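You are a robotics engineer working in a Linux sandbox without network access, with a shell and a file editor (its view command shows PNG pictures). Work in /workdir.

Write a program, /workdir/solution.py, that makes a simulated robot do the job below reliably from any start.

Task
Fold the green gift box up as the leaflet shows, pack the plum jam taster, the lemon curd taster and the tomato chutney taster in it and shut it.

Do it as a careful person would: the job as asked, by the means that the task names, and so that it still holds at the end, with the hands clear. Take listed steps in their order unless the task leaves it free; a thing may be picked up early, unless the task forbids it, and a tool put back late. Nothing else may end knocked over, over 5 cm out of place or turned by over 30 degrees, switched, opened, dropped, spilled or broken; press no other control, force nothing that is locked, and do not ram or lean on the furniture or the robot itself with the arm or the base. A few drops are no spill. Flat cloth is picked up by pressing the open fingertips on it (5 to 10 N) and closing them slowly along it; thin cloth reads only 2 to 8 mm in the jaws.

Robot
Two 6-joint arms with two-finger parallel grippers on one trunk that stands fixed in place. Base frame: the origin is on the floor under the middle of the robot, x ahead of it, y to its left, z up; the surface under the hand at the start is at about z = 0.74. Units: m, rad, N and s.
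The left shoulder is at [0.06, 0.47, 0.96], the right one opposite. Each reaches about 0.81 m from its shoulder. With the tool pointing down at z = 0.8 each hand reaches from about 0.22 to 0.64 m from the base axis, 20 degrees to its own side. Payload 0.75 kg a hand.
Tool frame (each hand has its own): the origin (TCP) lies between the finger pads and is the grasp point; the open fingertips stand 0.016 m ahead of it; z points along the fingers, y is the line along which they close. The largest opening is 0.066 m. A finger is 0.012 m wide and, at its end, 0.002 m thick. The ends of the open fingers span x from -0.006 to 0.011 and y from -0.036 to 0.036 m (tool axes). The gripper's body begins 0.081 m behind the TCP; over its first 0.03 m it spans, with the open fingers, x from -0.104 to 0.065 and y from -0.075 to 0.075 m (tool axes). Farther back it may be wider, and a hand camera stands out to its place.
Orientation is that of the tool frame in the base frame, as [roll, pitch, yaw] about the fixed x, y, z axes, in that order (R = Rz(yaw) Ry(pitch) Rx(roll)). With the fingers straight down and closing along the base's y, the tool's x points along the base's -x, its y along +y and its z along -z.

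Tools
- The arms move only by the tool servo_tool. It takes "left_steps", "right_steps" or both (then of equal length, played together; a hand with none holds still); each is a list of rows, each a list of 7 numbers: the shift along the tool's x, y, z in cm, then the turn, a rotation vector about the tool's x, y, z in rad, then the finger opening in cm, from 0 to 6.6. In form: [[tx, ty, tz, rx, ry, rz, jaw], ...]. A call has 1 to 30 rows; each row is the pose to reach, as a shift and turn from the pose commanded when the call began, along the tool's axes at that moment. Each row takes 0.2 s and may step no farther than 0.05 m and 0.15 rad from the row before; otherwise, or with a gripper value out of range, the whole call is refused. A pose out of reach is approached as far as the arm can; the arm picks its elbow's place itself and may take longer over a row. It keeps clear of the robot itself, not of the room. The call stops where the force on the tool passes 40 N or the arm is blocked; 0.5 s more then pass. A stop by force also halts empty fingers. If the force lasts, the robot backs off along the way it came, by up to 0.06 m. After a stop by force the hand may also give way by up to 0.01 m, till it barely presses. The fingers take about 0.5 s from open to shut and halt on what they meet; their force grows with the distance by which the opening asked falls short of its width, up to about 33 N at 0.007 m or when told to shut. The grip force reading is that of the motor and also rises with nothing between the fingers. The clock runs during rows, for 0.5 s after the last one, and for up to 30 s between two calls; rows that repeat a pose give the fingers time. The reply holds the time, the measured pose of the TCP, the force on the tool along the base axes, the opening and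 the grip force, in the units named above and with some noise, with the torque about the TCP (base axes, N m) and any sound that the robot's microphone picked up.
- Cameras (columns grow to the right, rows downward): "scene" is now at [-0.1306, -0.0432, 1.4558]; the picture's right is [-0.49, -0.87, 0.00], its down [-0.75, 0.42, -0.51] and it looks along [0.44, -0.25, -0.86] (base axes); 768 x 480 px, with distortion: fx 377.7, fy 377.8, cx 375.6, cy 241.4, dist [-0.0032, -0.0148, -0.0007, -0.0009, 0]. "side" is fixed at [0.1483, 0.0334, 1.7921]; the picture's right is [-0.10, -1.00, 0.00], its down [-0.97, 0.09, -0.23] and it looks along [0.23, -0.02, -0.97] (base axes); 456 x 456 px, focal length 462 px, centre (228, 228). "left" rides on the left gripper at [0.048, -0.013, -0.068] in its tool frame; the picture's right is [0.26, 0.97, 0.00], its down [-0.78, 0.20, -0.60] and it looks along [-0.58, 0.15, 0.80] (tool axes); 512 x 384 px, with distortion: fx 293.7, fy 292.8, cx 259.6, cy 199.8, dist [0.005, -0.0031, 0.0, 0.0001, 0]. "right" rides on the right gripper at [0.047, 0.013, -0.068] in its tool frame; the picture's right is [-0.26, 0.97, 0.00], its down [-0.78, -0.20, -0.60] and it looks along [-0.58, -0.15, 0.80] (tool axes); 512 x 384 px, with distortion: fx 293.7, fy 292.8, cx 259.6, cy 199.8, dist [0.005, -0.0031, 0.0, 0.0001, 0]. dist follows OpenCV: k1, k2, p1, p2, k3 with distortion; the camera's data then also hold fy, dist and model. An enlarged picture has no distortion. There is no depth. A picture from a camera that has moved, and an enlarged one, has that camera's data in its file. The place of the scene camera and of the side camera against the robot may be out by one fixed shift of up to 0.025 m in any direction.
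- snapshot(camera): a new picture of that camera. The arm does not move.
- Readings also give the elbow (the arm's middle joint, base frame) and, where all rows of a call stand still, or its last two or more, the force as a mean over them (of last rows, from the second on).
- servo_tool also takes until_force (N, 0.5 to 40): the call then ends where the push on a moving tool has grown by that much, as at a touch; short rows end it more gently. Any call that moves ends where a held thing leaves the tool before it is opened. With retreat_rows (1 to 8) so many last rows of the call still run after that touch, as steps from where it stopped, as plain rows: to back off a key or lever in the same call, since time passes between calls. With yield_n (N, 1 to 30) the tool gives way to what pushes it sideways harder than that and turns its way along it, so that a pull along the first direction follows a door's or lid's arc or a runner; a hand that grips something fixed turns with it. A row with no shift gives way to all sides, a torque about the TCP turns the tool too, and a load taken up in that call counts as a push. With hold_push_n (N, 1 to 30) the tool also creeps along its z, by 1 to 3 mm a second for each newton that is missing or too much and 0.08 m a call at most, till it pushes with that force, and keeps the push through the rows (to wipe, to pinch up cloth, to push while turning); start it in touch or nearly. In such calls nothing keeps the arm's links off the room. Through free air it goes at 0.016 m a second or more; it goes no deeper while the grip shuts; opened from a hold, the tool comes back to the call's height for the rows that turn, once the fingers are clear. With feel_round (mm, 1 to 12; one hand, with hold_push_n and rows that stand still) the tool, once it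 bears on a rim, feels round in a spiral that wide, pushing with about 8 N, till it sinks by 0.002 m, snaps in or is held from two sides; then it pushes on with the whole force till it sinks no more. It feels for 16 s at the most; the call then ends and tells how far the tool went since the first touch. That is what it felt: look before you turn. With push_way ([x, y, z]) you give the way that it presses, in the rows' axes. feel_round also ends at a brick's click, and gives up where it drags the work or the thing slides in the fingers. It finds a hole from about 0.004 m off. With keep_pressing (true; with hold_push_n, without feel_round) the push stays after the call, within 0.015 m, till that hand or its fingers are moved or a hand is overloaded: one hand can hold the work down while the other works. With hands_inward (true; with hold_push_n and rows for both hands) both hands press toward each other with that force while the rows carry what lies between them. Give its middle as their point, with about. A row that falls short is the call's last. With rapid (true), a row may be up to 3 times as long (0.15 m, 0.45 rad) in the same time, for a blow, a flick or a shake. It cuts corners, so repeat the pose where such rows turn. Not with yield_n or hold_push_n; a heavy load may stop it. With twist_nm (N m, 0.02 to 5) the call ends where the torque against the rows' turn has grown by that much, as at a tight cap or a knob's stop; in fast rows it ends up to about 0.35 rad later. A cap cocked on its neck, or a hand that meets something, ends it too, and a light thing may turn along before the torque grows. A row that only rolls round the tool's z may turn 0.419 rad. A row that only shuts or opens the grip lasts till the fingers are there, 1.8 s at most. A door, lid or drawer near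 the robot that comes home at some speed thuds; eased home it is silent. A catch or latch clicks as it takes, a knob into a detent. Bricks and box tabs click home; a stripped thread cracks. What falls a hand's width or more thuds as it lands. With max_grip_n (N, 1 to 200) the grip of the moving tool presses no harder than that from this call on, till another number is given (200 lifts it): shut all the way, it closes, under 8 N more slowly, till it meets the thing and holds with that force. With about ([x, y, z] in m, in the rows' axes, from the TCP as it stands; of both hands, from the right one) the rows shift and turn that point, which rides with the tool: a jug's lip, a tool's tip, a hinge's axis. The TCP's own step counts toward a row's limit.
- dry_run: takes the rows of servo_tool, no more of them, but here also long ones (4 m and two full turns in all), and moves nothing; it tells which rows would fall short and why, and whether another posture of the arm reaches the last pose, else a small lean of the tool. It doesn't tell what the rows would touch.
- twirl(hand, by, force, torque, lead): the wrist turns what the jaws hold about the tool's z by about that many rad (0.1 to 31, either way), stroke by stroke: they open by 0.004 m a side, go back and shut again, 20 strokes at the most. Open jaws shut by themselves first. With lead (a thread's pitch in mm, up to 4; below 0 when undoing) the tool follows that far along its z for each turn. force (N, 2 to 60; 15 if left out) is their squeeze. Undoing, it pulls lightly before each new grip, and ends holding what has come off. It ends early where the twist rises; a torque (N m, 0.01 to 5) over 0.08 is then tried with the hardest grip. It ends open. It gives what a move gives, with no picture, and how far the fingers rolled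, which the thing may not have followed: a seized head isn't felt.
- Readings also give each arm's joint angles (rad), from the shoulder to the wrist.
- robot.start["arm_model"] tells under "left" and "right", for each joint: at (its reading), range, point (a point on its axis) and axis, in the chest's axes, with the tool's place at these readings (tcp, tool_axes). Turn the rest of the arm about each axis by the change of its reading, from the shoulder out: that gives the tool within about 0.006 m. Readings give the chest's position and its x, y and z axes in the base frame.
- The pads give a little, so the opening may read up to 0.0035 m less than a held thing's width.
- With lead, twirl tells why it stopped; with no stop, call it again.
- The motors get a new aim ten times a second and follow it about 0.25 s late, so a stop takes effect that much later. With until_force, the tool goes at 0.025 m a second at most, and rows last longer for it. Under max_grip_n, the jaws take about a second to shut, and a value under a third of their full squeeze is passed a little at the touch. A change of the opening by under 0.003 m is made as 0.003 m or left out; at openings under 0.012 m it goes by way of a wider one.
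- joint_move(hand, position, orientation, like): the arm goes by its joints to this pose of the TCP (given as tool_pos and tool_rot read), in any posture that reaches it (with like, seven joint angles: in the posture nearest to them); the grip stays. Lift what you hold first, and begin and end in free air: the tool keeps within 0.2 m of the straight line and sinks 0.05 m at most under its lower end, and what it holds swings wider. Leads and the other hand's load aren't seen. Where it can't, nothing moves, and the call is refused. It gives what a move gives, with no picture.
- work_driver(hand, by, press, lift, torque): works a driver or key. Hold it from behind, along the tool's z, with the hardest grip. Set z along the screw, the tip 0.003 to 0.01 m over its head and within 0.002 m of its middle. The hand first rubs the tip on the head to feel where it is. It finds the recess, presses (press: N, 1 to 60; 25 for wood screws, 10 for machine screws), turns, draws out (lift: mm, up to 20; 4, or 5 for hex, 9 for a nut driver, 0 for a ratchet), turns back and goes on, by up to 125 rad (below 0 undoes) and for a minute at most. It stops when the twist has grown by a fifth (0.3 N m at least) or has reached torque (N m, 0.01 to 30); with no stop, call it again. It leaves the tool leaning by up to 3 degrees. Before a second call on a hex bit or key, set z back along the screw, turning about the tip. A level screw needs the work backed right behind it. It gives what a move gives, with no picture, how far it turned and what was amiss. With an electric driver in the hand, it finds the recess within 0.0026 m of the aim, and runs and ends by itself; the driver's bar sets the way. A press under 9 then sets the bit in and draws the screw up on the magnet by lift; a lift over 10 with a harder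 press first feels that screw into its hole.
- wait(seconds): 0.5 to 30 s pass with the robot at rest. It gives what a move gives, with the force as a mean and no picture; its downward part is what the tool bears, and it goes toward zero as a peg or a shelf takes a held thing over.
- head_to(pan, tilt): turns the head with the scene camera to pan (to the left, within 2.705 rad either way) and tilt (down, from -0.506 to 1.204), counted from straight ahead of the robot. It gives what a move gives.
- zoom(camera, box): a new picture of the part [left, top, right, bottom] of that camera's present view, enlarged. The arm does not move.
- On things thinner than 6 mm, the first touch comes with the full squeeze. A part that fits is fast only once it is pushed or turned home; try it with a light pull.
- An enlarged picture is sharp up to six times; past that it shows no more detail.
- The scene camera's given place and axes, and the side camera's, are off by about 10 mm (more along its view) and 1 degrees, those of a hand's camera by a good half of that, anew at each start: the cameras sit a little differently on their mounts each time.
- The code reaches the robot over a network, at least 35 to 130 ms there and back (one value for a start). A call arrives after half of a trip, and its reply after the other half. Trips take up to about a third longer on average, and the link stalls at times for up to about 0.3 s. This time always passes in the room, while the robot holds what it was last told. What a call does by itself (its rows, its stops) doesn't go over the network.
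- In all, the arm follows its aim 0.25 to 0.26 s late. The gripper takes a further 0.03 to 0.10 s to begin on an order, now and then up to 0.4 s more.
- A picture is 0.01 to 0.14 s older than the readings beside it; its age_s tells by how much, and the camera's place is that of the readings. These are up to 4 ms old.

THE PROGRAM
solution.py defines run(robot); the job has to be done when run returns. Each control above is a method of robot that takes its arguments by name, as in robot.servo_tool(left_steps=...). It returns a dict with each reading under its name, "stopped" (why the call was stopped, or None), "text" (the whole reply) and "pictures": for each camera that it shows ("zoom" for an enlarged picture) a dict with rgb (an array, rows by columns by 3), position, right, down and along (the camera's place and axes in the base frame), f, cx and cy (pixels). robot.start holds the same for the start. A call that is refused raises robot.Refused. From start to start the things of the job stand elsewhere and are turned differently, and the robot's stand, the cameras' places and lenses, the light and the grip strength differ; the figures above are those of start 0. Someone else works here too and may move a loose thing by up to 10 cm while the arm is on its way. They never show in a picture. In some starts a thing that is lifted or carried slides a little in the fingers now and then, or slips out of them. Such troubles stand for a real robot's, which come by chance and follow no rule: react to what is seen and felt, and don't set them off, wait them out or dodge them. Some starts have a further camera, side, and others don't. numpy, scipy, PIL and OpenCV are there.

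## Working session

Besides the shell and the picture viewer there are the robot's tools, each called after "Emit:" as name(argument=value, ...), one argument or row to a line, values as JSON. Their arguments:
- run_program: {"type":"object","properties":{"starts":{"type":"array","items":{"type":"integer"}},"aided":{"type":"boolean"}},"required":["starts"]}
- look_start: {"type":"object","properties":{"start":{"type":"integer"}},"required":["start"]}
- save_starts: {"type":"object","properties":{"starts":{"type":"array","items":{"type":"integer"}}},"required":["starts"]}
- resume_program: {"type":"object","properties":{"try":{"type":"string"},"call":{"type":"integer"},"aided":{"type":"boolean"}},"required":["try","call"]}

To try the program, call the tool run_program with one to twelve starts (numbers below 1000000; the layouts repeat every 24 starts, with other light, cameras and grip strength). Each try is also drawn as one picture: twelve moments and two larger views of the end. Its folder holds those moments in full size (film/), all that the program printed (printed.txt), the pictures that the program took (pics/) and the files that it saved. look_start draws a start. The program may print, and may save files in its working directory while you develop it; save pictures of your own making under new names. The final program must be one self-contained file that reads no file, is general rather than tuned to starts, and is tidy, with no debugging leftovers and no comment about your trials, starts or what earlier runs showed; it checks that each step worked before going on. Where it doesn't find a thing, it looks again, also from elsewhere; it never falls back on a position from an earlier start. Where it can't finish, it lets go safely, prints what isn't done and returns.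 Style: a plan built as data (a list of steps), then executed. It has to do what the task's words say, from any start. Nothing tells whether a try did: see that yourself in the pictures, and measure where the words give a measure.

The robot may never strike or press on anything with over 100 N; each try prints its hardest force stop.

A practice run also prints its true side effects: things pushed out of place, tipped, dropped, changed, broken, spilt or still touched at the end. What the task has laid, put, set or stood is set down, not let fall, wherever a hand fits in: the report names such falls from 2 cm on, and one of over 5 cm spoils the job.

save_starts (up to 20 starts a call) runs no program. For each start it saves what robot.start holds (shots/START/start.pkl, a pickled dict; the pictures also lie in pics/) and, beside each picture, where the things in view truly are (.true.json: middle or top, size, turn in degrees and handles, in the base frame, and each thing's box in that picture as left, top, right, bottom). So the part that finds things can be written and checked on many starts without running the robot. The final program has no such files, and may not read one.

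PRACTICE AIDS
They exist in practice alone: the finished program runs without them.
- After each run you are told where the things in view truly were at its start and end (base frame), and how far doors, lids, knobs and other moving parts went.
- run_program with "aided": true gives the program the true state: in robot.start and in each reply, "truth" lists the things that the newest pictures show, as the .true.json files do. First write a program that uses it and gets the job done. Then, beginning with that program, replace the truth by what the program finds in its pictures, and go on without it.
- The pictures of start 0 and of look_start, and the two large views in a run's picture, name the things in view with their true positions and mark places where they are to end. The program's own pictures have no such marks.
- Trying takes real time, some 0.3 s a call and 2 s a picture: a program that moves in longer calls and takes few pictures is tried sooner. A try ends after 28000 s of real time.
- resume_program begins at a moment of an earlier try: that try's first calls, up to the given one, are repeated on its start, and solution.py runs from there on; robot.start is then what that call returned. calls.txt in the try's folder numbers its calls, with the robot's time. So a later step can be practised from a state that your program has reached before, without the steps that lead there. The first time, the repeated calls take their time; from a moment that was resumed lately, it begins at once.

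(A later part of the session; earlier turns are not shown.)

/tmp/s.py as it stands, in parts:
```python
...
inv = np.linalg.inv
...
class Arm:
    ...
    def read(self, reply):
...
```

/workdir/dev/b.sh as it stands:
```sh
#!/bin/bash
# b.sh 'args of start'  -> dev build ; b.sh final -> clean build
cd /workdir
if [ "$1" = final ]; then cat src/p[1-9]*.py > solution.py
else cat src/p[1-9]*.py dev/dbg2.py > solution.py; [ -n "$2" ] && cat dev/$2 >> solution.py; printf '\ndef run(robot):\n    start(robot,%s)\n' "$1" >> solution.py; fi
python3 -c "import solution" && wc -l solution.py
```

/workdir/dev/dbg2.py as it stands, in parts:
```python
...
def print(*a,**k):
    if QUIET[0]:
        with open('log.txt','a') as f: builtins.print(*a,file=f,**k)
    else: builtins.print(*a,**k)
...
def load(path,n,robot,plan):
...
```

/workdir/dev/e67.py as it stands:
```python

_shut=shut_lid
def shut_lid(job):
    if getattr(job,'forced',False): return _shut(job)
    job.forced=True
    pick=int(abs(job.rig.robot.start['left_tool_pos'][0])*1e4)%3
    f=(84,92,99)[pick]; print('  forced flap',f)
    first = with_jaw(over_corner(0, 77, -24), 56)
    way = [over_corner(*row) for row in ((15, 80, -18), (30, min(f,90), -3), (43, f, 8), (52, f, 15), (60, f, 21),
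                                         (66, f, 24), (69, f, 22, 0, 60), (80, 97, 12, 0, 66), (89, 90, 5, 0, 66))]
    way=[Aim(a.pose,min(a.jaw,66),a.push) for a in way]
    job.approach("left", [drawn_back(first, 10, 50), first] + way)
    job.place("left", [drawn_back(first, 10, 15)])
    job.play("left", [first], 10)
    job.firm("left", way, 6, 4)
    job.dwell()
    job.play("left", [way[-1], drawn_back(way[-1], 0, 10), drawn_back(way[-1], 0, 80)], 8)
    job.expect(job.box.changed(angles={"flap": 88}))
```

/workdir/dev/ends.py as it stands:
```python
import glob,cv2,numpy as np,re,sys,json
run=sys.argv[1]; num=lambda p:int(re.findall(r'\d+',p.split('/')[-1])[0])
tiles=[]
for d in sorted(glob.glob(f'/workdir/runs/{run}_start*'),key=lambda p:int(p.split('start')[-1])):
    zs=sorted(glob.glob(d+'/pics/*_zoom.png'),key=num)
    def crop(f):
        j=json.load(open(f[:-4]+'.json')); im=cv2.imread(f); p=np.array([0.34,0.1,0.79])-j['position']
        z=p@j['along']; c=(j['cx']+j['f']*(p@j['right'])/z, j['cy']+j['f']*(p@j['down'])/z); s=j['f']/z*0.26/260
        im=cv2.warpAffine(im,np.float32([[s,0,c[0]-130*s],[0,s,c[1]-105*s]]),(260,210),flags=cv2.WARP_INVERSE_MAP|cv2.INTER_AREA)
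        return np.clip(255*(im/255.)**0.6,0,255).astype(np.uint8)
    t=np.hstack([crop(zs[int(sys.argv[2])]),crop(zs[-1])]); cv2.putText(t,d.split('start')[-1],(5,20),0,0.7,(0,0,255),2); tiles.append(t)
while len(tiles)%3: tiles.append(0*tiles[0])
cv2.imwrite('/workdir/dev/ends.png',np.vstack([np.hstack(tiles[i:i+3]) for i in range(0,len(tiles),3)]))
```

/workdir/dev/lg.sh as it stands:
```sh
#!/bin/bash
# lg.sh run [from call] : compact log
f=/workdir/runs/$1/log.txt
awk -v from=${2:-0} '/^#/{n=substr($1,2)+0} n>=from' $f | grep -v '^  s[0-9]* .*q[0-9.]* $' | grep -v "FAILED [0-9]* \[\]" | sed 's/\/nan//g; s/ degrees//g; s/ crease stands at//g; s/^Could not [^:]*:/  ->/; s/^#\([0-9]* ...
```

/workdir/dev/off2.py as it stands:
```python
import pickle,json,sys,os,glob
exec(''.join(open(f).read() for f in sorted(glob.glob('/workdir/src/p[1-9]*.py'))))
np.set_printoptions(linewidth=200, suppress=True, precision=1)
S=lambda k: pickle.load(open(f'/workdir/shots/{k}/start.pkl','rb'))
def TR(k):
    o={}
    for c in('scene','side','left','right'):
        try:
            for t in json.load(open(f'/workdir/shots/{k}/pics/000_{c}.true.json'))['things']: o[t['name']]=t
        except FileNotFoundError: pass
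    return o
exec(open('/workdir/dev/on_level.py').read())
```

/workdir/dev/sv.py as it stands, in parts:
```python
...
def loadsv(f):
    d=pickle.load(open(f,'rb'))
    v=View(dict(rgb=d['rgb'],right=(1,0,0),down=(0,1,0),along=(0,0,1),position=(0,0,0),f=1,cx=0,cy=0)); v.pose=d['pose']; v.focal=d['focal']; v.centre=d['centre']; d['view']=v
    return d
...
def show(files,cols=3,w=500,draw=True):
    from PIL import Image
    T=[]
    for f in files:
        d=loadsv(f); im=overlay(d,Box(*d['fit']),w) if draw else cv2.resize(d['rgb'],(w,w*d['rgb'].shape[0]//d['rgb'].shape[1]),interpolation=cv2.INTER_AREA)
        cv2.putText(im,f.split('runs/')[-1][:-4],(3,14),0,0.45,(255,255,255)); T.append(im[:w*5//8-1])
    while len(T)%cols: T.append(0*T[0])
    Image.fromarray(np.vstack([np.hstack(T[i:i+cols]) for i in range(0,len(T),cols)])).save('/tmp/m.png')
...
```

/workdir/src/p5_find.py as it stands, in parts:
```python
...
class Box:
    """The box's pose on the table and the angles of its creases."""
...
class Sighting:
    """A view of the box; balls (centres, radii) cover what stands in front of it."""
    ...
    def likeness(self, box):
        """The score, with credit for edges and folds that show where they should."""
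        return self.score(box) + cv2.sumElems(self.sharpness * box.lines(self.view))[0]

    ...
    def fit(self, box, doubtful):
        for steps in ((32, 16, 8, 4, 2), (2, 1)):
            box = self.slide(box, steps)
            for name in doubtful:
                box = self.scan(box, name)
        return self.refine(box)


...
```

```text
truly, at the start (base frame, m): green gift box middle [0.388, 0.267, 0.741], turned -68.0 degrees; plum jam taster middle [0.338, -0.081, 0.764], turned -116.0 degrees; green gift box inside top [0.392, 0.269, 0.743], turned -68.0 degrees; lemon curd taster middle [0.395, -0.109, 0.764], turned -116.0 degrees; tomato chutney taster middle [0.452, -0.136, 0.764], turned -116.0 degrees; taster tray middle [0.395, -0.109, 0.746], turned -116.0 degrees; green gift box left back ear middle [0.427, 0.407, 0.741], turned to 0.0 degrees (shut 90.0, open 0.0); green gift box back wall middle [0.471, 0.3, 0.741], turned to -0.0 degrees (shut 90.0, open 0.0); green gift box left lid wing middle [0.513, 0.431, 0.741], turned to 0.0 degrees (shut 90.0, open 0.0); green gift box left outer wall middle [0.342, 0.385, 0.741], turned to -0.0 degrees (shut 90.0, open 0.0); green gift box lid middle [0.552, 0.332, 0.741], turned to -0.0 degrees (shut 90.0, open 0.0); green gift box left wall top middle [0.329, 0.418, 0.741], turned to 0.0 degrees (shut 90.0, open 0.0); green gift box left inner wall middle [0.316, 0.451, 0.741], turned to 0.0 degrees (shut 90.0, open 0.0); green gift box tuck flap middle [0.63, 0.363, 0.741], turned to -0.0 degrees (shut 90.0, open 0.0); green gift box right inner wall middle [0.461, 0.084, 0.741], turned to 0.0 degrees (shut 90.0, open 0.0); green gift box left front ear middle [0.264, 0.342, 0.741], turned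 to -0.0 degrees (shut 90.0, open 0.0)
truly, at the end (base frame, m): green gift box middle [0.34, 0.102, 0.741], turned -89.0 degrees; plum jam taster middle [0.367, 0.105, 0.762], turned -133.0 degrees; green gift box inside top [0.344, 0.102, 0.743], turned -89.0 degrees; lemon curd taster middle [0.326, 0.131, 0.762], turned -129.0 degrees; tomato chutney taster middle [0.332, 0.068, 0.762], turned -119.0 degrees; green gift box left wall top middle [0.338, 0.192, 0.807], turned to 84.0 degrees (shut 90.0, open 0.0); green gift box left outer wall middle [0.338, 0.195, 0.774], turned to 89.6 degrees (shut 90.0, open 0.0); green gift box left front ear middle [0.306, 0.191, 0.773], turned to 89.9 degrees (shut 90.0, open 0.0); green gift box left inner wall middle [0.338, 0.188, 0.775], turned to 95.3 degrees (shut 90.0, open 0.0); green gift box left lid wing middle [0.339, 0.181, 0.781], turned to 96.5 degrees (shut 90.0, open 0.0); green gift box left back ear middle [0.369, 0.192, 0.772], turned to 89.9 degrees (shut 90.0, open 0.0)
truly, parts that move: green gift box left back ear turns from 90 (shut) to 0 (open) degrees: 0 at the start, -2.1 to 155.7 on the way, 89.9 at the end; green gift box back wall turns from 90 (shut) to 0 (open) degrees: -0 at the start, -0 to 132.2 on the way, 91 at the end; green gift box left lid wing turns from 90 (shut) to 0 (open) degrees: 0 at the start, -1 to 165.7 on the way, 96.5 at the end; green gift box left outer wall turns from 90 (shut) to 0 (open) degrees: -0 at the start, -0 to 90.5 on the way, 89.6 at the end; green gift box lid turns from 90 (shut) to 0 (open) degrees: -0 at the start, -2.4 to 90.2 on the way, 90.2 at the end; green gift box left wall top turns from 90 (shut) to 0 (open) degrees: 0 at the start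, 0 to 99.4 on the way, 84 at the end; green gift box left inner wall turns from 90 (shut) to 0 (open) degrees: 0 at the start, 0 to 107.4 on the way, 95.3 at the end; green gift box tuck flap turns from 90 (shut) to 0 (open) degrees: -0 at the start, -0.8 to 134.5 on the way, 89.5 at the end
The box is packed and shut.

start 237: the program ran to its end; ended at 1519 s after 1012 calls; force stops 0; side effects: none; picture: runs/134_start237/film.png
truly, at the start (base frame, m): green gift box middle [0.374, 0.273, 0.741], turned -106.0 degrees; plum jam taster middle [0.426, -0.208, 0.764], turned 3.0 degrees; green gift box inside top [0.378, 0.272, 0.743], turned -106.0 degrees; lemon curd taster middle [0.423, -0.145, 0.764], turned 3.0 degrees; tomato chutney taster middle [0.42, -0.082, 0.764], turned 3.0 degrees; green gift box right outer wall middle [0.339, 0.152, 0.741], turned to -0.0 degrees (shut 90.0, open 0.0); green gift box right back ear middle [0.426, 0.138, 0.741], turned to 0.0 degrees (shut 90.0, open 0.0); green gift box right wall top middle [0.328, 0.118, 0.741], turned to 0.0 degrees (shut 90.0, open 0.0); green gift box back wall middle [0.46, 0.248, 0.741], turned to -0.0 degrees (shut 90.0, open 0.0); green gift box right front ear middle [0.258, 0.187, 0.741], turned to -0.0 degrees (shut 90.0, open 0.0); green gift box right inner wall middle [0.319, 0.084, 0.741], turned to 0.0 degrees (shut 90.0, open 0.0); green gift box front wall middle [0.289, 0.298, 0.741], turned to 0.0 degrees (shut 90.0, open 0.0); green gift box right lid wing middle [0.514, 0.121, 0.741], turned to 0.0 degrees (shut 90.0, open 0.0); green gift box lid middle [0.543, 0.223, 0.741], turned to -0.0 degrees (shut 90.0, open 0.0); taster tray middle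 [0.423, -0.145, 0.746], turned 3.0 degrees; green gift box left back ear middle [0.49, 0.359, 0.741], turned to 0.0 degrees (shut 90.0, open 0.0)
truly, at the end (base frame, m): green gift box middle [0.342, 0.099, 0.741], turned -89.0 degrees; plum jam taster middle [0.37, 0.101, 0.762], turned -17.0 degrees; green gift box inside top [0.346, 0.099, 0.743], turned -89.0 degrees; lemon curd taster middle [0.328, 0.13, 0.762], turned -17.0 degrees; tomato chutney taster middle [0.338, 0.066, 0.762], turned -7.0 degrees; green gift box left wall top middle [0.341, 0.189, 0.807], turned to 85.3 degrees (shut 90.0, open 0.0); green gift box left outer wall middle [0.341, 0.193, 0.774], turned to 89.6 degrees (shut 90.0, open 0.0); green gift box left front ear middle [0.309, 0.189, 0.773], turned to 89.5 degrees (shut 90.0, open 0.0); green gift box left inner wall middle [0.341, 0.185, 0.775], turned to 94.0 degrees (shut 90.0, open 0.0); green gift box left lid wing middle [0.342, 0.177, 0.782], turned to 98.5 degrees (shut 90.0, open 0.0); green gift box left back ear middle [0.372, 0.189, 0.772], turned to 89.5 degrees (shut 90.0, open 0.0)
truly, parts that move: green gift box right outer wall turns from 90 (shut) to 0 (open) degrees: -0 at the start, -0 to 90.4 on the way, 89.6 at the end; green gift box right back ear turns from 90 (shut) to 0 (open) degrees: 0 at the start, 0 to 144.4 on the way, 89.5 at the end; green gift box right wall top turns from 90 (shut) to 0 (open) degrees: 0 at the start, 0 to 99.4 on the way, 93.5 at the end; green gift box back wall turns from 90 (shut) to 0 (open) degrees: -0 at the start, -0 to 132 on the way, 91 at the end; green gift box right front ear turns from 90 (shut) to 0 (open) degrees: -0 at the start, -27.9 to 157.9 on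 the way, 89.5 at the end; green gift box right inner wall turns from 90 (shut) to 0 (open) degrees: 0 at the start, -0.2 to 109.7 on the way, 85.9 at the end; green gift box front wall turns from 90 (shut) to 0 (open) degrees: 0 at the start, 0 to 146.9 on the way, 89.3 at the end; green gift box right lid wing turns from 90 (shut) to 0 (open) degrees: 0 at the start, -1.1 to 167.6 on the way, 99.7 at the end
The box is packed and shut.

start 238: the program ran to its end; ended at 1645 s after 1043 calls; force stops 0; side effects: none; picture: runs/134_start238/film.png
truly, at the start (base frame, m): green gift box middle [0.342, 0.209, 0.741], turned -84.0 degrees; plum jam taster middle [0.454, -0.212, 0.764], turned 102.0 degrees; green gift box inside top [0.346, 0.209, 0.743], turned -84.0 degrees; lemon curd taster middle [0.393, -0.226, 0.764], turned 102.0 degrees; tomato chutney taster middle [0.331, -0.239, 0.764], turned 102.0 degrees; green gift box right outer wall middle [0.355, 0.084, 0.741], turned to -0.0 degrees (shut 90.0, open 0.0); green gift box right front ear middle [0.266, 0.086, 0.741], turned to -0.0 degrees (shut 90.0, open 0.0); green gift box right wall top middle [0.358, 0.048, 0.741], turned to 0.0 degrees (shut 90.0, open 0.0); green gift box right inner wall middle [0.362, 0.013, 0.741], turned to 0.0 degrees (shut 90.0, open 0.0); green gift box front wall middle [0.253, 0.2, 0.741], turned to 0.0 degrees (shut 90.0, open 0.0); green gift box right back ear middle [0.441, 0.104, 0.741], turned to 0.0 degrees (shut 90.0, open 0.0); taster tray middle [0.393, -0.226, 0.746], turned 102.0 degrees; green gift box back wall middle [0.43, 0.218, 0.741], turned to -0.0 degrees (shut 90.0, open 0.0); green gift box right lid wing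 middle [0.528, 0.122, 0.741], turned to 0.0 degrees (shut 90.0, open 0.0); green gift box left front ear middle [0.243, 0.314, 0.741], turned to -0.0 degrees (shut 90.0, open 0.0); green gift box left outer wall middle [0.329, 0.334, 0.741], turned to -0.0 degrees (shut 90.0, open 0.0)
truly, at the end (base frame, m): green gift box middle [0.336, 0.103, 0.741], turned -89.0 degrees; plum jam taster middle [0.366, 0.103, 0.762], turned 102.0 degrees; green gift box inside top [0.34, 0.103, 0.743], turned -89.0 degrees; lemon curd taster middle [0.321, 0.132, 0.762], turned 97.0 degrees; tomato chutney taster middle [0.332, 0.07, 0.762], turned 97.0 degrees; green gift box left wall top middle [0.335, 0.193, 0.806], turned to 91.4 degrees (shut 90.0, open 0.0); green gift box left outer wall middle [0.335, 0.196, 0.774], turned to 89.6 degrees (shut 90.0, open 0.0); green gift box left front ear middle [0.303, 0.192, 0.773], turned to 89.7 degrees (shut 90.0, open 0.0); green gift box left inner wall middle [0.335, 0.189, 0.774], turned to 88.0 degrees (shut 90.0, open 0.0); green gift box left lid wing middle [0.336, 0.182, 0.781], turned to 96.3 degrees (shut 90.0, open 0.0); green gift box left back ear middle [0.366, 0.193, 0.772], turned to 89.5 degrees (shut 90.0, open 0.0); taster tray middle [0.393, -0.226, 0.746], turned 103.0 degrees
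truly, parts that move: green gift box right outer wall turns from 90 (shut) to 0 (open) degrees: -0 at the start, -0 to 90.7 on the way, 89.6 at the end; green gift box right front ear turns from 90 (shut) to 0 (open) degrees: -0 at the start, -27.9 to 159.4 on the way, 89.5 at the end; green gift box right wall top turns from 90 (shut) to 0 (open) degrees: 0 at the start, 0 to 99.4 on the way, 83.7 at the end; green gift box right inner wall turns from 90 (shut) to 0 (open) degrees: 0 at the start, 0 to 109.6 on the way, 95.7 at the end; green gift box front wall turns from 90 (shut) to 0 (open) degrees: 0 at the start, 0 to 146.9 on the way, 89.3 at the end; green gift box right back ear turns from 90 (shut) to 0 (open) degrees: 0 at the start, 0 to 144.5 on the way, 89.5 at the end; green gift box back wall turns from 90 (shut) to 0 (open) degrees: -0 at the start, -0 to 131.3 on the way, 91 at the end; green gift box right lid wing turns from 90 (shut) to 0 (open) degrees: 0 at the start, 0 to 167.5 on the way, 98.4 at the end
Could not lift the left back ear: the left back ear crease stands at 0 degrees, the back crease stands at -0 degrees.
The box is packed and shut.
```

```bash
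cd /workdir; cmp solution.py old/final_run134.py && echo same; ls runs/134_start217 runs/134_start217/pics | tail -15; python3 dev/ends.py 134 -7; for d in runs/134_start*; do echo "== $d"; cat $d/printed.txt; done
```

```text
same
873_zoom.png
888_zoom.json
888_zoom.png
912_zoom.json
912_zoom.png
916_zoom.json
916_zoom.png
927_zoom.json
927_zoom.png
963_zoom.json
963_zoom.png
969_zoom.json
969_zoom.png
974_zoom.json
974_zoom.png
== runs/134_start217
The box is packed and shut.
== runs/134_start218
The box is packed and shut.
== runs/134_start220
The box is packed and shut.
== runs/134_start222
The box is packed and shut.
== runs/134_start224
The box is packed and shut.
== runs/134_start226
Could not pack the lemon curd: the lemon curd is not under the hand.
The box is packed and shut.
== runs/134_start228
The box is packed and shut.
== runs/134_start229
The box is packed and shut.
== runs/134_start232
The box is packed and shut.
== runs/134_start235
The box is packed and shut.
== runs/134_start237
The box is packed and shut.
== runs/134_start238
Could not lift the left back ear: the left back ear crease stands at 0 degrees, the back crease stands at -0 degrees.
The box is packed and shut.
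```

View /workdir/dev/ends.png

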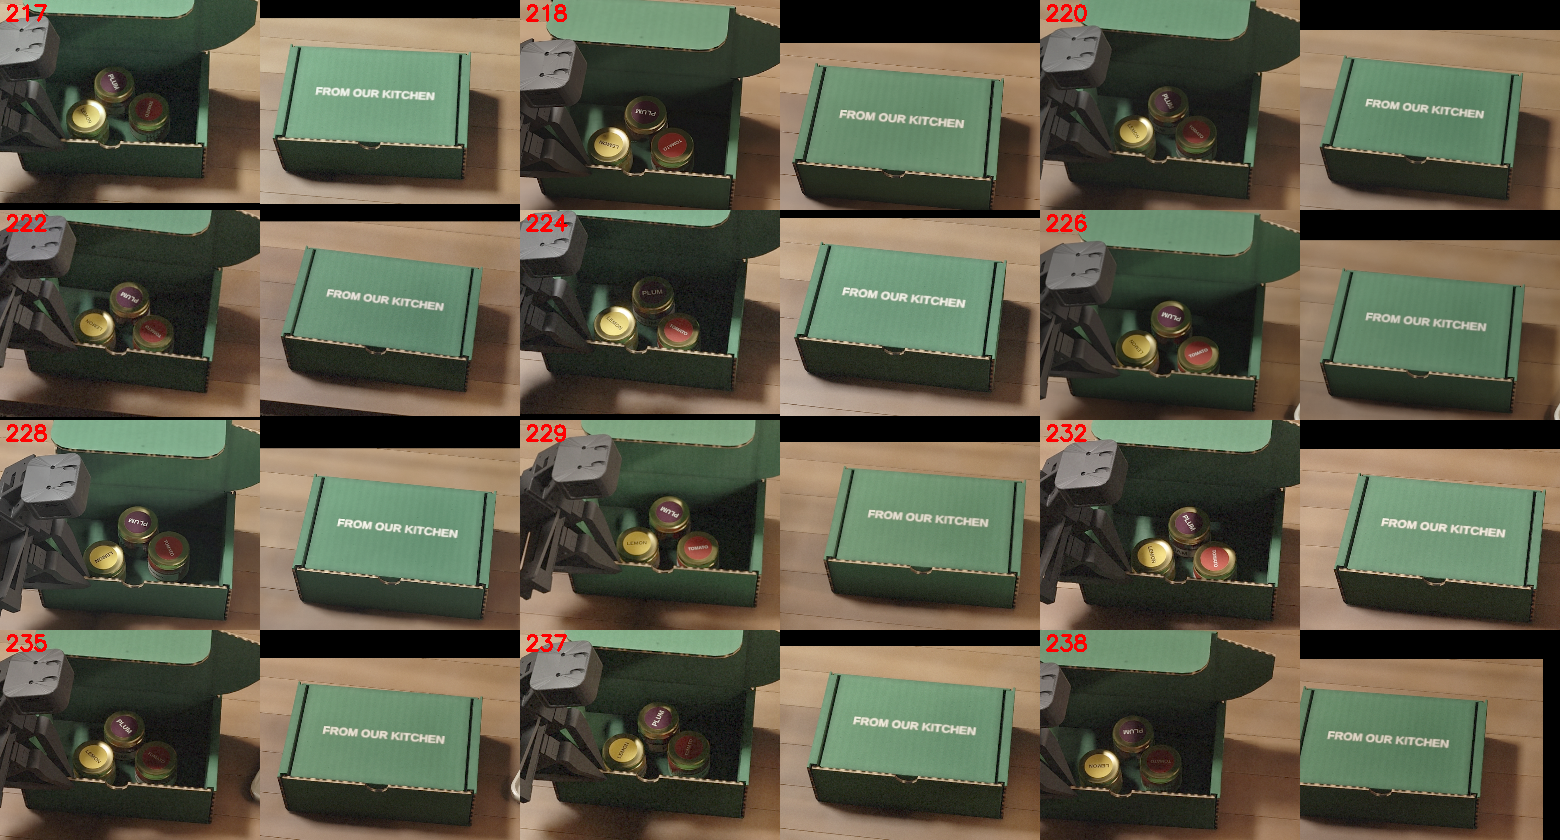

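```bash
cd /workdir; ls runs/134_start226/pics/*.png | sed 's/.*\///' | sort -n | awk -F_ '$1>690 && $1<830' | tr '\n' ' '; head -3 runs/134_start226/calls.txt | cut -c1-200; grep -c -i -E "left the tool|thud" runs/134_start*/calls.txt
```

```text
699_zoom.png 718_zoom.png 775_zoom.png 780_zoom.png 781_zoom.png 783_zoom.png 797_zoom.png 798_zoom.png 799_zoom.png 803_right.png 807_right.png 814_zoom.png 823_right.png 827_zoom.png 828_zoom.png 1 1.8 s joint_move
2 3.9 s joint_move
3 5.0 s head_to
runs/134_start217/calls.txt:0
runs/134_start218/calls.txt:0
runs/134_start220/calls.txt:0
runs/134_start222/calls.txt:0
runs/134_start224/calls.txt:0
runs/134_start226/calls.txt:0
runs/134_start228/calls.txt:0
runs/134_start229/calls.txt:0
runs/134_start232/calls.txt:0
runs/134_start235/calls.txt:0
runs/134_start237/calls.txt:0
runs/134_start238/calls.txt:0
```

```bash
cd /workdir; ls runs/134_start226/pics/*.png | sed 's/.*\///' | sort -n | awk -F_ '$1>826 && $1<860' | tr '\n' ' '; python3 - <<'EOF'
import cv2,glob,numpy as np
fs=sorted([f for f in glob.glob('/workdir/runs/134_start226/pics/*.png') if 828<=int(f.split('/')[-1].split('_')[0])<852],key=lambda f:int(f.split('/')[-1].split('_')[0]))[:8]
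T=[]
for f in fs:
    im=cv2.resize(cv2.imread(f),(380,260),interpolation=cv2.INTER_AREA); cv2.putText(im,f.split('/')[-1],(4,16),0,0.55,(0,0,255),2); T.append(im)
while len(T)%4: T.append(0*T[0])
cv2.imwrite('/tmp/m.png',np.vstack([np.hstack(T[i:i+4]) for i in range(0,len(T),4)]))
EOF
```

```text
827_zoom.png 828_zoom.png 831_right.png 834_right.png 838_zoom.png 839_zoom.png 840_zoom.png 841_zoom.png 844_right.png 848_right.png 853_zoom.png 
```

View /tmp/m.png

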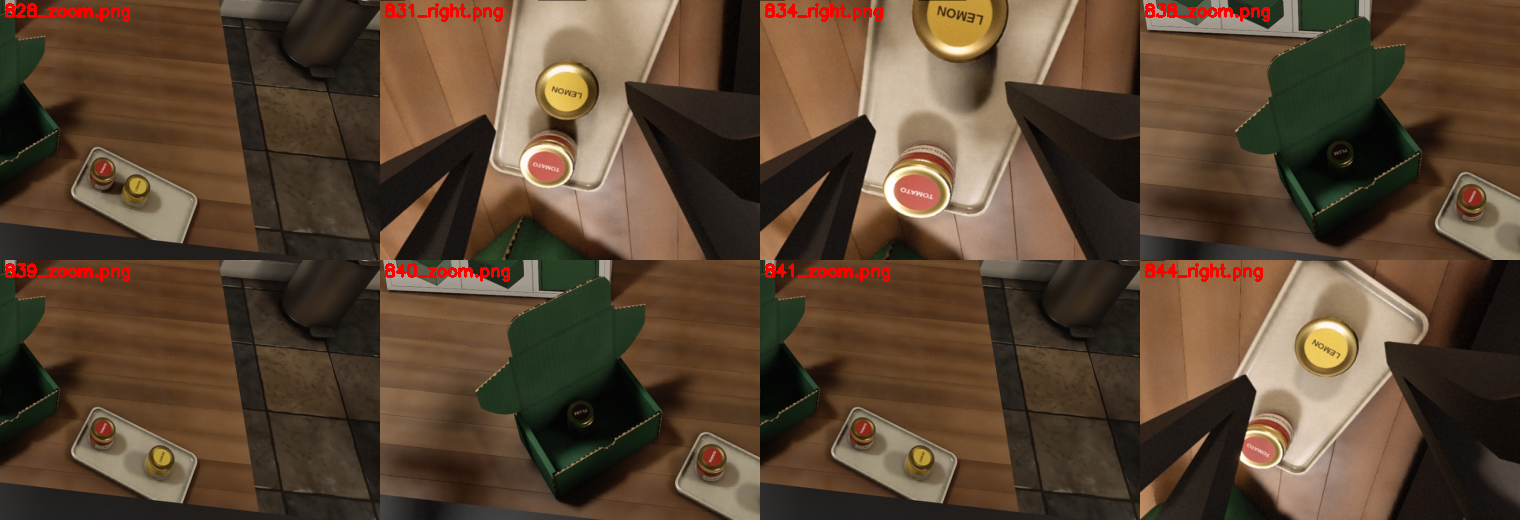

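```bash
cd /workdir; dev/b.sh 'attempts=4' e67.py
```

```text
2386 solution.py
```

Emit:
run_program(
  starts=[205,208,202,207],
  aided=true,
)

```text
start 205: the program ran to its end; ended at 1732 s after 1147 calls; force stops 0; side effects: none; picture: runs/135_start205/film.png
truly, at the start (base frame, m): green gift box middle [0.348, 0.19, 0.741], turned -106.0 degrees; plum jam taster middle [0.263, -0.189, 0.764], turned -61.0 degrees; green gift box inside top [0.352, 0.189, 0.743], turned -106.0 degrees; lemon curd taster middle [0.318, -0.158, 0.764], turned -61.0 degrees; tomato chutney taster middle [0.372, -0.127, 0.764], turned -61.0 degrees; taster tray middle [0.318, -0.158, 0.746], turned -61.0 degrees; green gift box back wall middle [0.434, 0.165, 0.741], turned to -0.0 degrees (shut 90.0, open 0.0); green gift box left outer wall middle [0.384, 0.311, 0.741], turned to -0.0 degrees (shut 90.0, open 0.0); green gift box left back ear middle [0.465, 0.276, 0.741], turned to 0.0 degrees (shut 90.0, open 0.0); green gift box front wall middle [0.263, 0.215, 0.741], turned to 0.0 degrees (shut 90.0, open 0.0); green gift box left wall top middle [0.394, 0.345, 0.741], turned to 0.0 degrees (shut 90.0, open 0.0); green gift box left front ear middle [0.297, 0.325, 0.741], turned to -0.0 degrees (shut 90.0, open 0.0); green gift box right inner wall middle [0.293, 0.001, 0.741], turned to 0.0 degrees (shut 90.0, open 0.0); green gift box left inner wall middle [0.404, 0.379, 0.741], turned to 0.0 degrees (shut 90.0, open 0.0); green gift box lid middle [0.517, 0.14, 0.741], turned to -0.0 degrees (shut 90.0, open 0.0); green gift box left lid wing middle [0.548, 0.242, 0.741], turned to 0.0 degrees (shut 90.0, open 0.0)
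truly, at the end (base frame, m): green gift box middle [0.428, 0.142, 0.741], turned -87.0 degrees; plum jam taster middle [0.461, 0.143, 0.762], turned 71.0 degrees; green gift box inside top [0.432, 0.143, 0.743], turned -87.0 degrees; lemon curd taster middle [0.408, 0.177, 0.762], turned -82.0 degrees; tomato chutney taster middle [0.43, 0.102, 0.762], turned -66.0 degrees; green gift box left lid wing middle [0.423, 0.221, 0.821], turned to 97.7 degrees (shut 90.0, open 0.0); green gift box left wall top middle [0.423, 0.233, 0.807], turned to 88.2 degrees (shut 90.0, open 0.0); green gift box left front ear middle [0.392, 0.231, 0.773], turned to 89.5 degrees (shut 90.0, open 0.0); green gift box left outer wall middle [0.423, 0.236, 0.774], turned to 89.6 degrees (shut 90.0, open 0.0); green gift box left inner wall middle [0.424, 0.229, 0.775], turned to 91.2 degrees (shut 90.0, open 0.0); green gift box tuck flap middle [0.373, 0.14, 0.86], turned to 65.2 degrees (shut 90.0, open 0.0); green gift box left back ear middle [0.455, 0.234, 0.773], turned to 89.5 degrees (shut 90.0, open 0.0); green gift box lid middle [0.442, 0.143, 0.84], turned to 53.1 degrees (shut 90.0, open 0.0); taster tray middle [0.319, -0.182, 0.746], turned -71.0 degrees
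truly, parts that move: green gift box back wall turns from 90 (shut) to 0 (open) degrees: -0 at the start, -0 to 134.1 on the way, 89.1 at the end; green gift box left outer wall turns from 90 (shut) to 0 (open) degrees: -0 at the start, -0 to 90.5 on the way, 89.6 at the end; green gift box left back ear turns from 90 (shut) to 0 (open) degrees: 0 at the start, -2.3 to 144.9 on the way, 89.5 at the end; green gift box front wall turns from 90 (shut) to 0 (open) degrees: 0 at the start, 0 to 147 on the way, 89.1 at the end; green gift box left wall top turns from 90 (shut) to 0 (open) degrees: 0 at the start, 0 to 99.5 on the way, 88.2 at the end; green gift box left front ear turns from 90 (shut) to 0 (open) degrees: -0 at the start, -27.9 to 158 on the way, 89.5 at the end; green gift box right inner wall turns from 90 (shut) to 0 (open) degrees: 0 at the start, -0.2 to 108.7 on the way, 86.7 at the end; green gift box left inner wall turns from 90 (shut) to 0 (open) degrees: 0 at the start, 0 to 108.9 on the way, 91.2 at the end
UNDONE 1147 1731.6 fold the left wing

start 208: the program ran to its end; ended at 1541 s after 948 calls; force stops 0; side effects: none; picture: runs/135_start208/film.png
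truly, at the start (base frame, m): green gift box middle [0.287, 0.163, 0.741], turned -100.0 degrees; plum jam taster middle [0.338, -0.117, 0.764], turned -164.0 degrees; green gift box inside top [0.291, 0.162, 0.743], turned -100.0 degrees; lemon curd taster middle [0.356, -0.177, 0.764], turned -164.0 degrees; tomato chutney taster middle [0.374, -0.238, 0.764], turned -164.0 degrees; taster tray middle [0.356, -0.177, 0.746], turned -164.0 degrees; green gift box right inner wall middle [0.252, -0.031, 0.741], turned to 0.0 degrees (shut 90.0, open 0.0); green gift box right wall top middle [0.259, 0.003, 0.741], turned to 0.0 degrees (shut 90.0, open 0.0); green gift box right back ear middle [0.353, 0.034, 0.741], turned to 0.0 degrees (shut 90.0, open 0.0); green gift box right outer wall middle [0.265, 0.039, 0.741], turned to -0.0 degrees (shut 90.0, open 0.0); green gift box right lid wing middle [0.442, 0.027, 0.741], turned to 0.0 degrees (shut 90.0, open 0.0); green gift box front wall middle [0.2, 0.178, 0.741], turned to 0.0 degrees (shut 90.0, open 0.0); green gift box right front ear middle [0.181, 0.065, 0.741], turned to -0.0 degrees (shut 90.0, open 0.0); green gift box back wall middle [0.375, 0.147, 0.741], turned to -0.0 degrees (shut 90.0, open 0.0); green gift box left outer wall middle [0.31, 0.287, 0.741], turned to -0.0 degrees (shut 90.0, open 0.0); green gift box left front ear middle [0.221, 0.291, 0.741], turned to -0.0 degrees (shut 90.0, open 0.0)
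truly, at the end (base frame, m): green gift box middle [0.338, 0.091, 0.741], turned -89.0 degrees; plum jam taster middle [0.364, 0.092, 0.762], turned -150.0 degrees; green gift box inside top [0.342, 0.091, 0.743], turned -89.0 degrees; lemon curd taster middle [0.323, 0.119, 0.762], turned -156.0 degrees; tomato chutney taster middle [0.328, 0.059, 0.762], turned -166.0 degrees; green gift box left wall top middle [0.335, 0.181, 0.807], turned to 85.4 degrees (shut 90.0, open 0.0); green gift box left outer wall middle [0.335, 0.184, 0.774], turned to 89.6 degrees (shut 90.0, open 0.0); green gift box left front ear middle [0.304, 0.18, 0.773], turned to 89.6 degrees (shut 90.0, open 0.0); green gift box left inner wall middle [0.336, 0.177, 0.775], turned to 94.0 degrees (shut 90.0, open 0.0); green gift box left back ear middle [0.367, 0.182, 0.772], turned to 89.5 degrees (shut 90.0, open 0.0); green gift box left lid wing middle [0.337, 0.169, 0.782], turned to 98.7 degrees (shut 90.0, open 0.0)
truly, parts that move: green gift box right inner wall turns from 90 (shut) to 0 (open) degrees: 0 at the start, -0.2 to 110.1 on the way, 85.8 at the end; green gift box right wall top turns from 90 (shut) to 0 (open) degrees: 0 at the start, 0 to 99.3 on the way, 93.6 at the end; green gift box right back ear turns from 90 (shut) to 0 (open) degrees: 0 at the start, 0 to 148.9 on the way, 89.5 at the end; green gift box right outer wall turns from 90 (shut) to 0 (open) degrees: -0 at the start, -0 to 90.5 on the way, 89.6 at the end; green gift box right lid wing turns from 90 (shut) to 0 (open) degrees: 0 at the start, -0.2 to 166.5 on the way, 98.7 at the end; green gift box front wall turns from 90 (shut) to 0 (open) degrees: 0 at the start, 0 to 147.3 on the way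, 89.8 at the end; green gift box right front ear turns from 90 (shut) to 0 (open) degrees: -0 at the start, -28.6 to 156.6 on the way, 89.5 at the end; green gift box back wall turns from 90 (shut) to 0 (open) degrees: -0 at the start, -0 to 132.3 on the way, 90.6 at the end
DONE 948 1540.9

start 202: the program ran to its end; ended at 1586 s after 1025 calls; force stops 0; side effects: none; picture: runs/135_start202/film.png
truly, at the start (base frame, m): green gift box middle [0.32, 0.215, 0.741], turned -61.0 degrees; plum jam taster middle [0.262, -0.201, 0.764], turned -23.0 degrees; green gift box inside top [0.324, 0.217, 0.743], turned -61.0 degrees; lemon curd taster middle [0.287, -0.143, 0.764], turned -23.0 degrees; tomato chutney taster middle [0.312, -0.086, 0.764], turned -23.0 degrees; green gift box back wall middle [0.398, 0.258, 0.741], turned to -0.0 degrees (shut 90.0, open 0.0); green gift box right back ear middle [0.453, 0.157, 0.741], turned to 0.0 degrees (shut 90.0, open 0.0); green gift box right outer wall middle [0.381, 0.105, 0.741], turned to -0.0 degrees (shut 90.0, open 0.0); green gift box front wall middle [0.243, 0.172, 0.741], turned to 0.0 degrees (shut 90.0, open 0.0); green gift box left back ear middle [0.341, 0.358, 0.741], turned to 0.0 degrees (shut 90.0, open 0.0); green gift box lid middle [0.475, 0.301, 0.741], turned to -0.0 degrees (shut 90.0, open 0.0); green gift box right wall top middle [0.399, 0.074, 0.741], turned to 0.0 degrees (shut 90.0, open 0.0); green gift box left outer wall middle [0.259, 0.325, 0.741], turned to -0.0 degrees (shut 90.0, open 0.0); green gift box right front ear middle [0.299, 0.072, 0.741], turned to -0.0 degrees (shut 90.0, open 0.0); green gift box right lid wing middle [0.526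, 0.208, 0.741], turned to 0.0 degrees (shut 90.0, open 0.0); green gift box left front ear middle [0.188, 0.273, 0.741], turned to -0.0 degrees (shut 90.0, open 0.0)
truly, at the end (base frame, m): green gift box middle [0.343, 0.097, 0.741], turned -90.0 degrees; plum jam taster middle [0.367, 0.097, 0.762], turned 75.0 degrees; green gift box inside top [0.347, 0.097, 0.743], turned -90.0 degrees; lemon curd taster middle [0.327, 0.128, 0.762], turned 61.0 degrees; tomato chutney taster middle [0.329, 0.064, 0.762], turned -58.0 degrees; green gift box left wall top middle [0.343, 0.187, 0.807], turned to 84.7 degrees (shut 90.0, open 0.0); green gift box left outer wall middle [0.343, 0.191, 0.774], turned to 89.6 degrees (shut 90.0, open 0.0); green gift box left front ear middle [0.312, 0.187, 0.773], turned to 89.7 degrees (shut 90.0, open 0.0); green gift box left inner wall middle [0.343, 0.184, 0.775], turned to 94.7 degrees (shut 90.0, open 0.0); green gift box left lid wing middle [0.344, 0.176, 0.781], turned to 97.3 degrees (shut 90.0, open 0.0); green gift box left back ear middle [0.374, 0.187, 0.772], turned to 89.5 degrees (shut 90.0, open 0.0)
truly, parts that move: green gift box back wall turns from 90 (shut) to 0 (open) degrees: -0 at the start, -0 to 132.1 on the way, 90.7 at the end; green gift box right back ear turns from 90 (shut) to 0 (open) degrees: 0 at the start, 0 to 147.6 on the way, 89.5 at the end; green gift box right outer wall turns from 90 (shut) to 0 (open) degrees: -0 at the start, -0 to 90.9 on the way, 89.6 at the end; green gift box front wall turns from 90 (shut) to 0 (open) degrees: 0 at the start, 0 to 147.7 on the way, 89.7 at the end; green gift box left back ear turns from 90 (shut) to 0 (open) degrees: 0 at the start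, -1.6 to 151.1 on the way, 89.5 at the end; green gift box lid turns from 90 (shut) to 0 (open) degrees: -0 at the start, -1.9 to 90.6 on the way, 90.6 at the end; green gift box right wall top turns from 90 (shut) to 0 (open) degrees: 0 at the start, 0 to 93.3 on the way, 80.4 at the end; green gift box left outer wall turns from 90 (shut) to 0 (open) degrees: -0 at the start, -0 to 90.5 on the way, 89.6 at the end
DONE 1025 1585.7

start 207: the program ran to its end; ended at 1703 s after 1126 calls; force stops 0; side effects: none; picture: runs/135_start207/film.png
truly, at the start (base frame, m): green gift box middle [0.275, -0.005, 0.741], turned -116.0 degrees; plum jam taster middle [0.41, -0.322, 0.764], turned 72.0 degrees; green gift box inside top [0.278, -0.007, 0.743], turned -116.0 degrees; lemon curd taster middle [0.35, -0.303, 0.764], turned 72.0 degrees; tomato chutney taster middle [0.29, -0.284, 0.764], turned 72.0 degrees; green gift box back wall middle [0.355, -0.044, 0.741], turned to -0.0 degrees (shut 90.0, open 0.0); green gift box right outer wall middle [0.219, -0.118, 0.741], turned to -0.0 degrees (shut 90.0, open 0.0); green gift box right back ear middle [0.302, -0.147, 0.741], turned to 0.0 degrees (shut 90.0, open 0.0); green gift box front wall middle [0.195, 0.035, 0.741], turned to 0.0 degrees (shut 90.0, open 0.0); green gift box right wall top middle [0.203, -0.15, 0.741], turned to 0.0 degrees (shut 90.0, open 0.0); green gift box left outer wall middle [0.331, 0.108, 0.741], turned to -0.0 degrees (shut 90.0, open 0.0); green gift box lid middle [0.433, -0.083, 0.741], turned to -0.0 degrees (shut 90.0, open 0.0); green gift box left back ear middle [0.404, 0.059, 0.741], turned to 0.0 degrees (shut 90.0, open 0.0);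 green gift box right inner wall middle [0.187, -0.181, 0.741], turned to 0.0 degrees (shut 90.0, open 0.0); green gift box right lid wing middle [0.386, -0.178, 0.741], turned to 0.0 degrees (shut 90.0, open 0.0); green gift box left front ear middle [0.247, 0.137, 0.741], turned to -0.0 degrees (shut 90.0, open 0.0)
truly, at the end (base frame, m): green gift box middle [0.348, 0.101, 0.741], turned -90.0 degrees; plum jam taster middle [0.375, 0.102, 0.762], turned 80.0 degrees; green gift box inside top [0.352, 0.101, 0.743], turned -90.0 degrees; lemon curd taster middle [0.33, 0.132, 0.762], turned 76.0 degrees; tomato chutney taster middle [0.332, 0.07, 0.762], turned 134.0 degrees; taster tray middle [0.35, -0.303, 0.746], turned 72.0 degrees; green gift box left wall top middle [0.348, 0.192, 0.807], turned to 90.2 degrees (shut 90.0, open 0.0); green gift box left outer wall middle [0.348, 0.195, 0.774], turned to 89.6 degrees (shut 90.0, open 0.0); green gift box left front ear middle [0.316, 0.192, 0.773], turned to 89.5 degrees (shut 90.0, open 0.0); green gift box left inner wall middle [0.348, 0.188, 0.775], turned to 89.1 degrees (shut 90.0, open 0.0); green gift box left lid wing middle [0.349, 0.179, 0.782], turned to 99.5 degrees (shut 90.0, open 0.0); green gift box left back ear middle [0.379, 0.191, 0.772], turned to 89.5 degrees (shut 90.0, open 0.0)
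truly, parts that move: green gift box back wall turns from 90 (shut) to 0 (open) degrees: -0 at the start, -0 to 133.8 on the way, 90.8 at the end; green gift box right outer wall turns from 90 (shut) to 0 (open) degrees: -0 at the start, -0 to 90.7 on the way, 89.6 at the end; green gift box right back ear turns from 90 (shut) to 0 (open) degrees: 0 at the start, 0 to 142.6 on the way, 89.5 at the end; green gift box front wall turns from 90 (shut) to 0 (open) degrees: 0 at the start, 0 to 147.2 on the way, 89.6 at the end; green gift box right wall top turns from 90 (shut) to 0 (open) degrees: 0 at the start, 0 to 98.6 on the way, 89.9 at the end; green gift box left outer wall turns from 90 (shut) to 0 (open) degrees: -0 at the start, -0 to 90.5 on the way, 89.6 at the end; green gift box lid turns from 90 (shut) to 0 (open) degrees: -0 at the start, -1.3 to 90.6 on the way, 90.5 at the end; green gift box left back ear turns from 90 (shut) to 0 (open) degrees: 0 at the start, -2.1 to 148.4 on the way, 89.5 at the end
DONE 1126 1703.2
```

```bash
cd /workdir; cp old/final_run134.py solution.py; for s in 205 208 202 207; do echo == $s; dev/lg.sh 135_start$s | awk '/shut lid/{p=1} p|| /try|->/' ; done
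```

```text
== 205
#984 shut lid
  forced flap 84
  s1026 err[2 0]-0 q0.14 l=59/53 tf=88/64
  -> lid 59.
  s1030 err[ 3 -1]-0 q0.15 tf=88/64 rlw=104 l=60
#1030 shut lid (try 2)
  s1033 err[2 0]-0 q0.16 tf=88/64
  s1039 err[-1  0]2 q0.10 tf=88/64
  s1049 err[1 1]0 q0.27 l=94/43 tf=88/64
  FAILED 1049 ['shut_lid:2369', 'shut_lid:1943', 'reopen_lid:1937']
  -> lid does not open again.
  s1053 err[3 1]-0 q0.31 tf=88/64 rlw=75 l=93
#1053 fold right wing
  s1055 err[2 1]-1 q0.34 rlw=76/100 l=93/43 tf=88/64
  s1065 err[3 1]-0 q0.32 rlw=76/99 l=93/53 tf=88/64
  FAILED 1065 ['take_hold:1351', 'confirm:1322']
  -> box has been moved.
  s1068 err[2 1]0 q0.28 llw=99/98 rlw=84
#1068 fold right wing (try 2)
  s1070 err[4 1]0 q0.25 rlw=84/99 l=93/53 tf=88/65
  s1076 err[1 1]-1 q0.31 rlw=84/99 l=93/53 tf=88/65
  FAILED 1076 ['take_hold:1351', 'confirm:1322']
  -> box has been moved.
  s1079 err[5 1]-0 q0.35 llw=99 rlw=75
#1079 fold right wing (try 3)
  s1081 err[5 1]-0 q0.37 rlw=75/99 l=93/53 tf=88/65
  s1089 err[3 1]0 q0.26 rlw=75/99 l=93/53 tf=88/65
  FAILED 1089 ['take_hold:1351', 'confirm:1322']
  -> box has been moved.
  s1092 err[4 1]0 q0.40 llw=72 rlw=69
#1092 fold left wing
  s1094 err[1 1]-0 q0.30 rlw=69/99 l=93/53 tf=88/65
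  s1103 err[5 1]0 q0.20 rlw=70/97 l=93/53 tf=88/65
  FAILED 1103 ['take_hold:1351', 'confirm:1322']
  -> box has been moved.
  s1106 err[1 1]-1 q0.38 tf=87 llw=69
#1106 fold left wing (try 2)
  s1108 err[1 1]-1 q0.39 rlw=70/99 l=93/53 tf=87/65
  s1117 err[1 1]0 q0.17 rlw=71/97 llw=71/98 l=93/53 tf=87/65
  FAILED 1117 ['take_hold:1351', 'confirm:1322']
  -> box has been moved.
  s1120 err[0 1]0 q0.45 llw=69/98 tf=84
#1120 fold left wing (try 3)
  s1122 err[4 0]0 q0.34 rlw=73/100 l=93/53 tf=84/65
  s1131 err[1 1]-1 q0.12 rlw=73/100 llw=69/98 l=94/53 tf=84/65
  FAILED 1131 ['take_hold:1351', 'confirm:1322']
  -> box has been moved.
  s1134 err[4 0]0 q0.32 llw=69/98 tf=87/65
#1134 fold left wing (try 4)
  s1136 err[5 0]0 q0.37 rlw=75/100 llw=69/98 l=94/53 tf=87/65
  s1144 err[1 0]0 q0.11 rlw=75/100 llw=69/98 l=94/53 tf=87/65
  FAILED 1144 ['take_hold:1351', 'confirm:1322']
  -> box has been moved.
  s1147 err[2 0]-0 q0.33 llw=66/98 l=95/53 tf=87/65
== 208
#840 shut lid
  forced flap 84
  s882 err[0 7]0 q0.32 l=59/54
  -> lid 59.
  s886 err[2 8]1 q0.45 rlw=97 l=57
#886 shut lid (try 2)
  s904 err[5 7]1 q0.61 l=44/43
  s934 err[3 7]1 q0.64 l=90/85
#934 press lid home
== 202
#919 shut lid
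  s924 err[-4  1]-0 q0.62 riw=90/99 rwt=90/80
  s929 err[-4  1]-0 q0.63 riw=90/99 rwt=90/80
  forced flap 99
  s965 err[-2  1]0 q0.25 riw=90/99 rwt=90/80 l=61/53 tf=88/65
  -> lid 61.
  s969 err[-2  3]0 q0.18 tf=88/65 rlw=93 l=60
#969 shut lid (try 2)
  s972 err[-2  3]0 q0.23 riw=90/99 rwt=90/80 tf=88/65
  s977 err[-2 -1]-1 q0.22 riw=90/99 rwt=90/80 tf=88/65
  s984 err[-4  1]0 q0.33 riw=90/99 rwt=90/80 l=39/39 tf=87/65
  s1010 err[-1  1]-0 q0.64 riw=90/99 rwt=90/80 l=87/84
#1010 press lid home
  s1015 err[-3  1]0 q0.46 rwt=90/80
== 207
  -> right inner -9, right top 9, right outer -0.
#494 lift rim of right side wall (try 2)
#1014 shut lid
  forced flap 92
  s1062 err[-6  1]0 q0.46 l=57/54
  -> lid 57.
  s1066 err[-5  1]0 q0.54 rlw=95 l=57
#1066 shut lid (try 2)
  s1084 err[-3  1]0 q0.60 l=45/43
  s1111 err[-5  1]-0 q0.63 l=84/81 tf=88/98
#1111 press lid home
  s1116 err[-6  1]0 q0.60 tf=88/98
```

```bash
cd /workdir; cat > dev/t81.py <<'EOF'
exec(open('/workdir/dev/sv.py').read())
def prev(r,b):
    return pickle.load(open(max([p for p in glob.glob(f'/workdir/runs/{r}/sv*.pkl') if int(p.split('sv')[-1][:-4])<b],key=lambda p:int(p.split('sv')[-1][:-4])),'rb'))['fit']
for r,b,H in (('135_start205',1026,((90,88),(53,65))),('135_start202',965,((90,88),(53,65))),('135_start205',1030,((90,65),(53,65))),('135_start205',1049,((3,88),(43,88),(3,65),(43,65))),('135_start202',984,((3,65),(43,65)))):
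    d=loadsv(f'/workdir/runs/{r}/sv{b}.pkl'); P,A=prev(r,b)
    sg=Sighting(d['view'],d['balls']); print(r,b,d['true'].get('lid'),d['true'].get('flap'),len(d['doubtful']),d['focal'])
    for lid,flap in H:
        bx,q=sg.fit(Box(P,A|{'lid':lid,'flap':flap}),['lid']); print('  ',lid,flap,f"l{bx.angles['lid']:.0f} f{bx.angles['flap']:.0f} q{q:.2f} {sg.likeness(bx):.0f} e{np.round((inv(d['T'])@bx.pose)[:2,3]).astype(int)}")
show(['/workdir/runs/135_start205/sv1026.pkl','/workdir/runs/135_start202/sv965.pkl','/workdir/runs/135_start205/sv1049.pkl'],3,520)
EOF
python3 dev/t81.py
```

```text
135_start205 1026 53.1 63.9 1 [1960.2 1960.2]
   90 88 l59 f88 q0.14 107805 e[2 0]
   53 65 l56 f65 q0.20 107444 e[2 1]
135_start202 965 53.4 64.7 1 [2044.5 2044.5]
   90 88 l61 f88 q0.25 115351 e[-2  1]
   53 65 l58 f65 q0.31 114598 e[-3  1]
135_start205 1030 None 63.9 2 [1973.1 1973.1]
   90 65 l57 f66 q0.26 109924 e[1 1]
   53 65 l57 f65 q0.23 109603 e[1 1]
135_start205 1049 42.7 64.1 1 [1477.4 1477.4]
   3 88 l43 f88 q0.27 47417 e[1 1]
   43 88 l94 f88 q0.27 47577 e[1 1]
   3 65 l45 f65 q0.29 47697 e[2 1]
   43 65 l45 f65 q0.30 47877 e[3 0]
135_start202 984 38.7 64.9 1 [1489.9 1489.9]
   3 65 l40 f66 q0.36 47925 e[-2  1]
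   43 65 l40 f66 q0.36 47925 e[-2  1]
```

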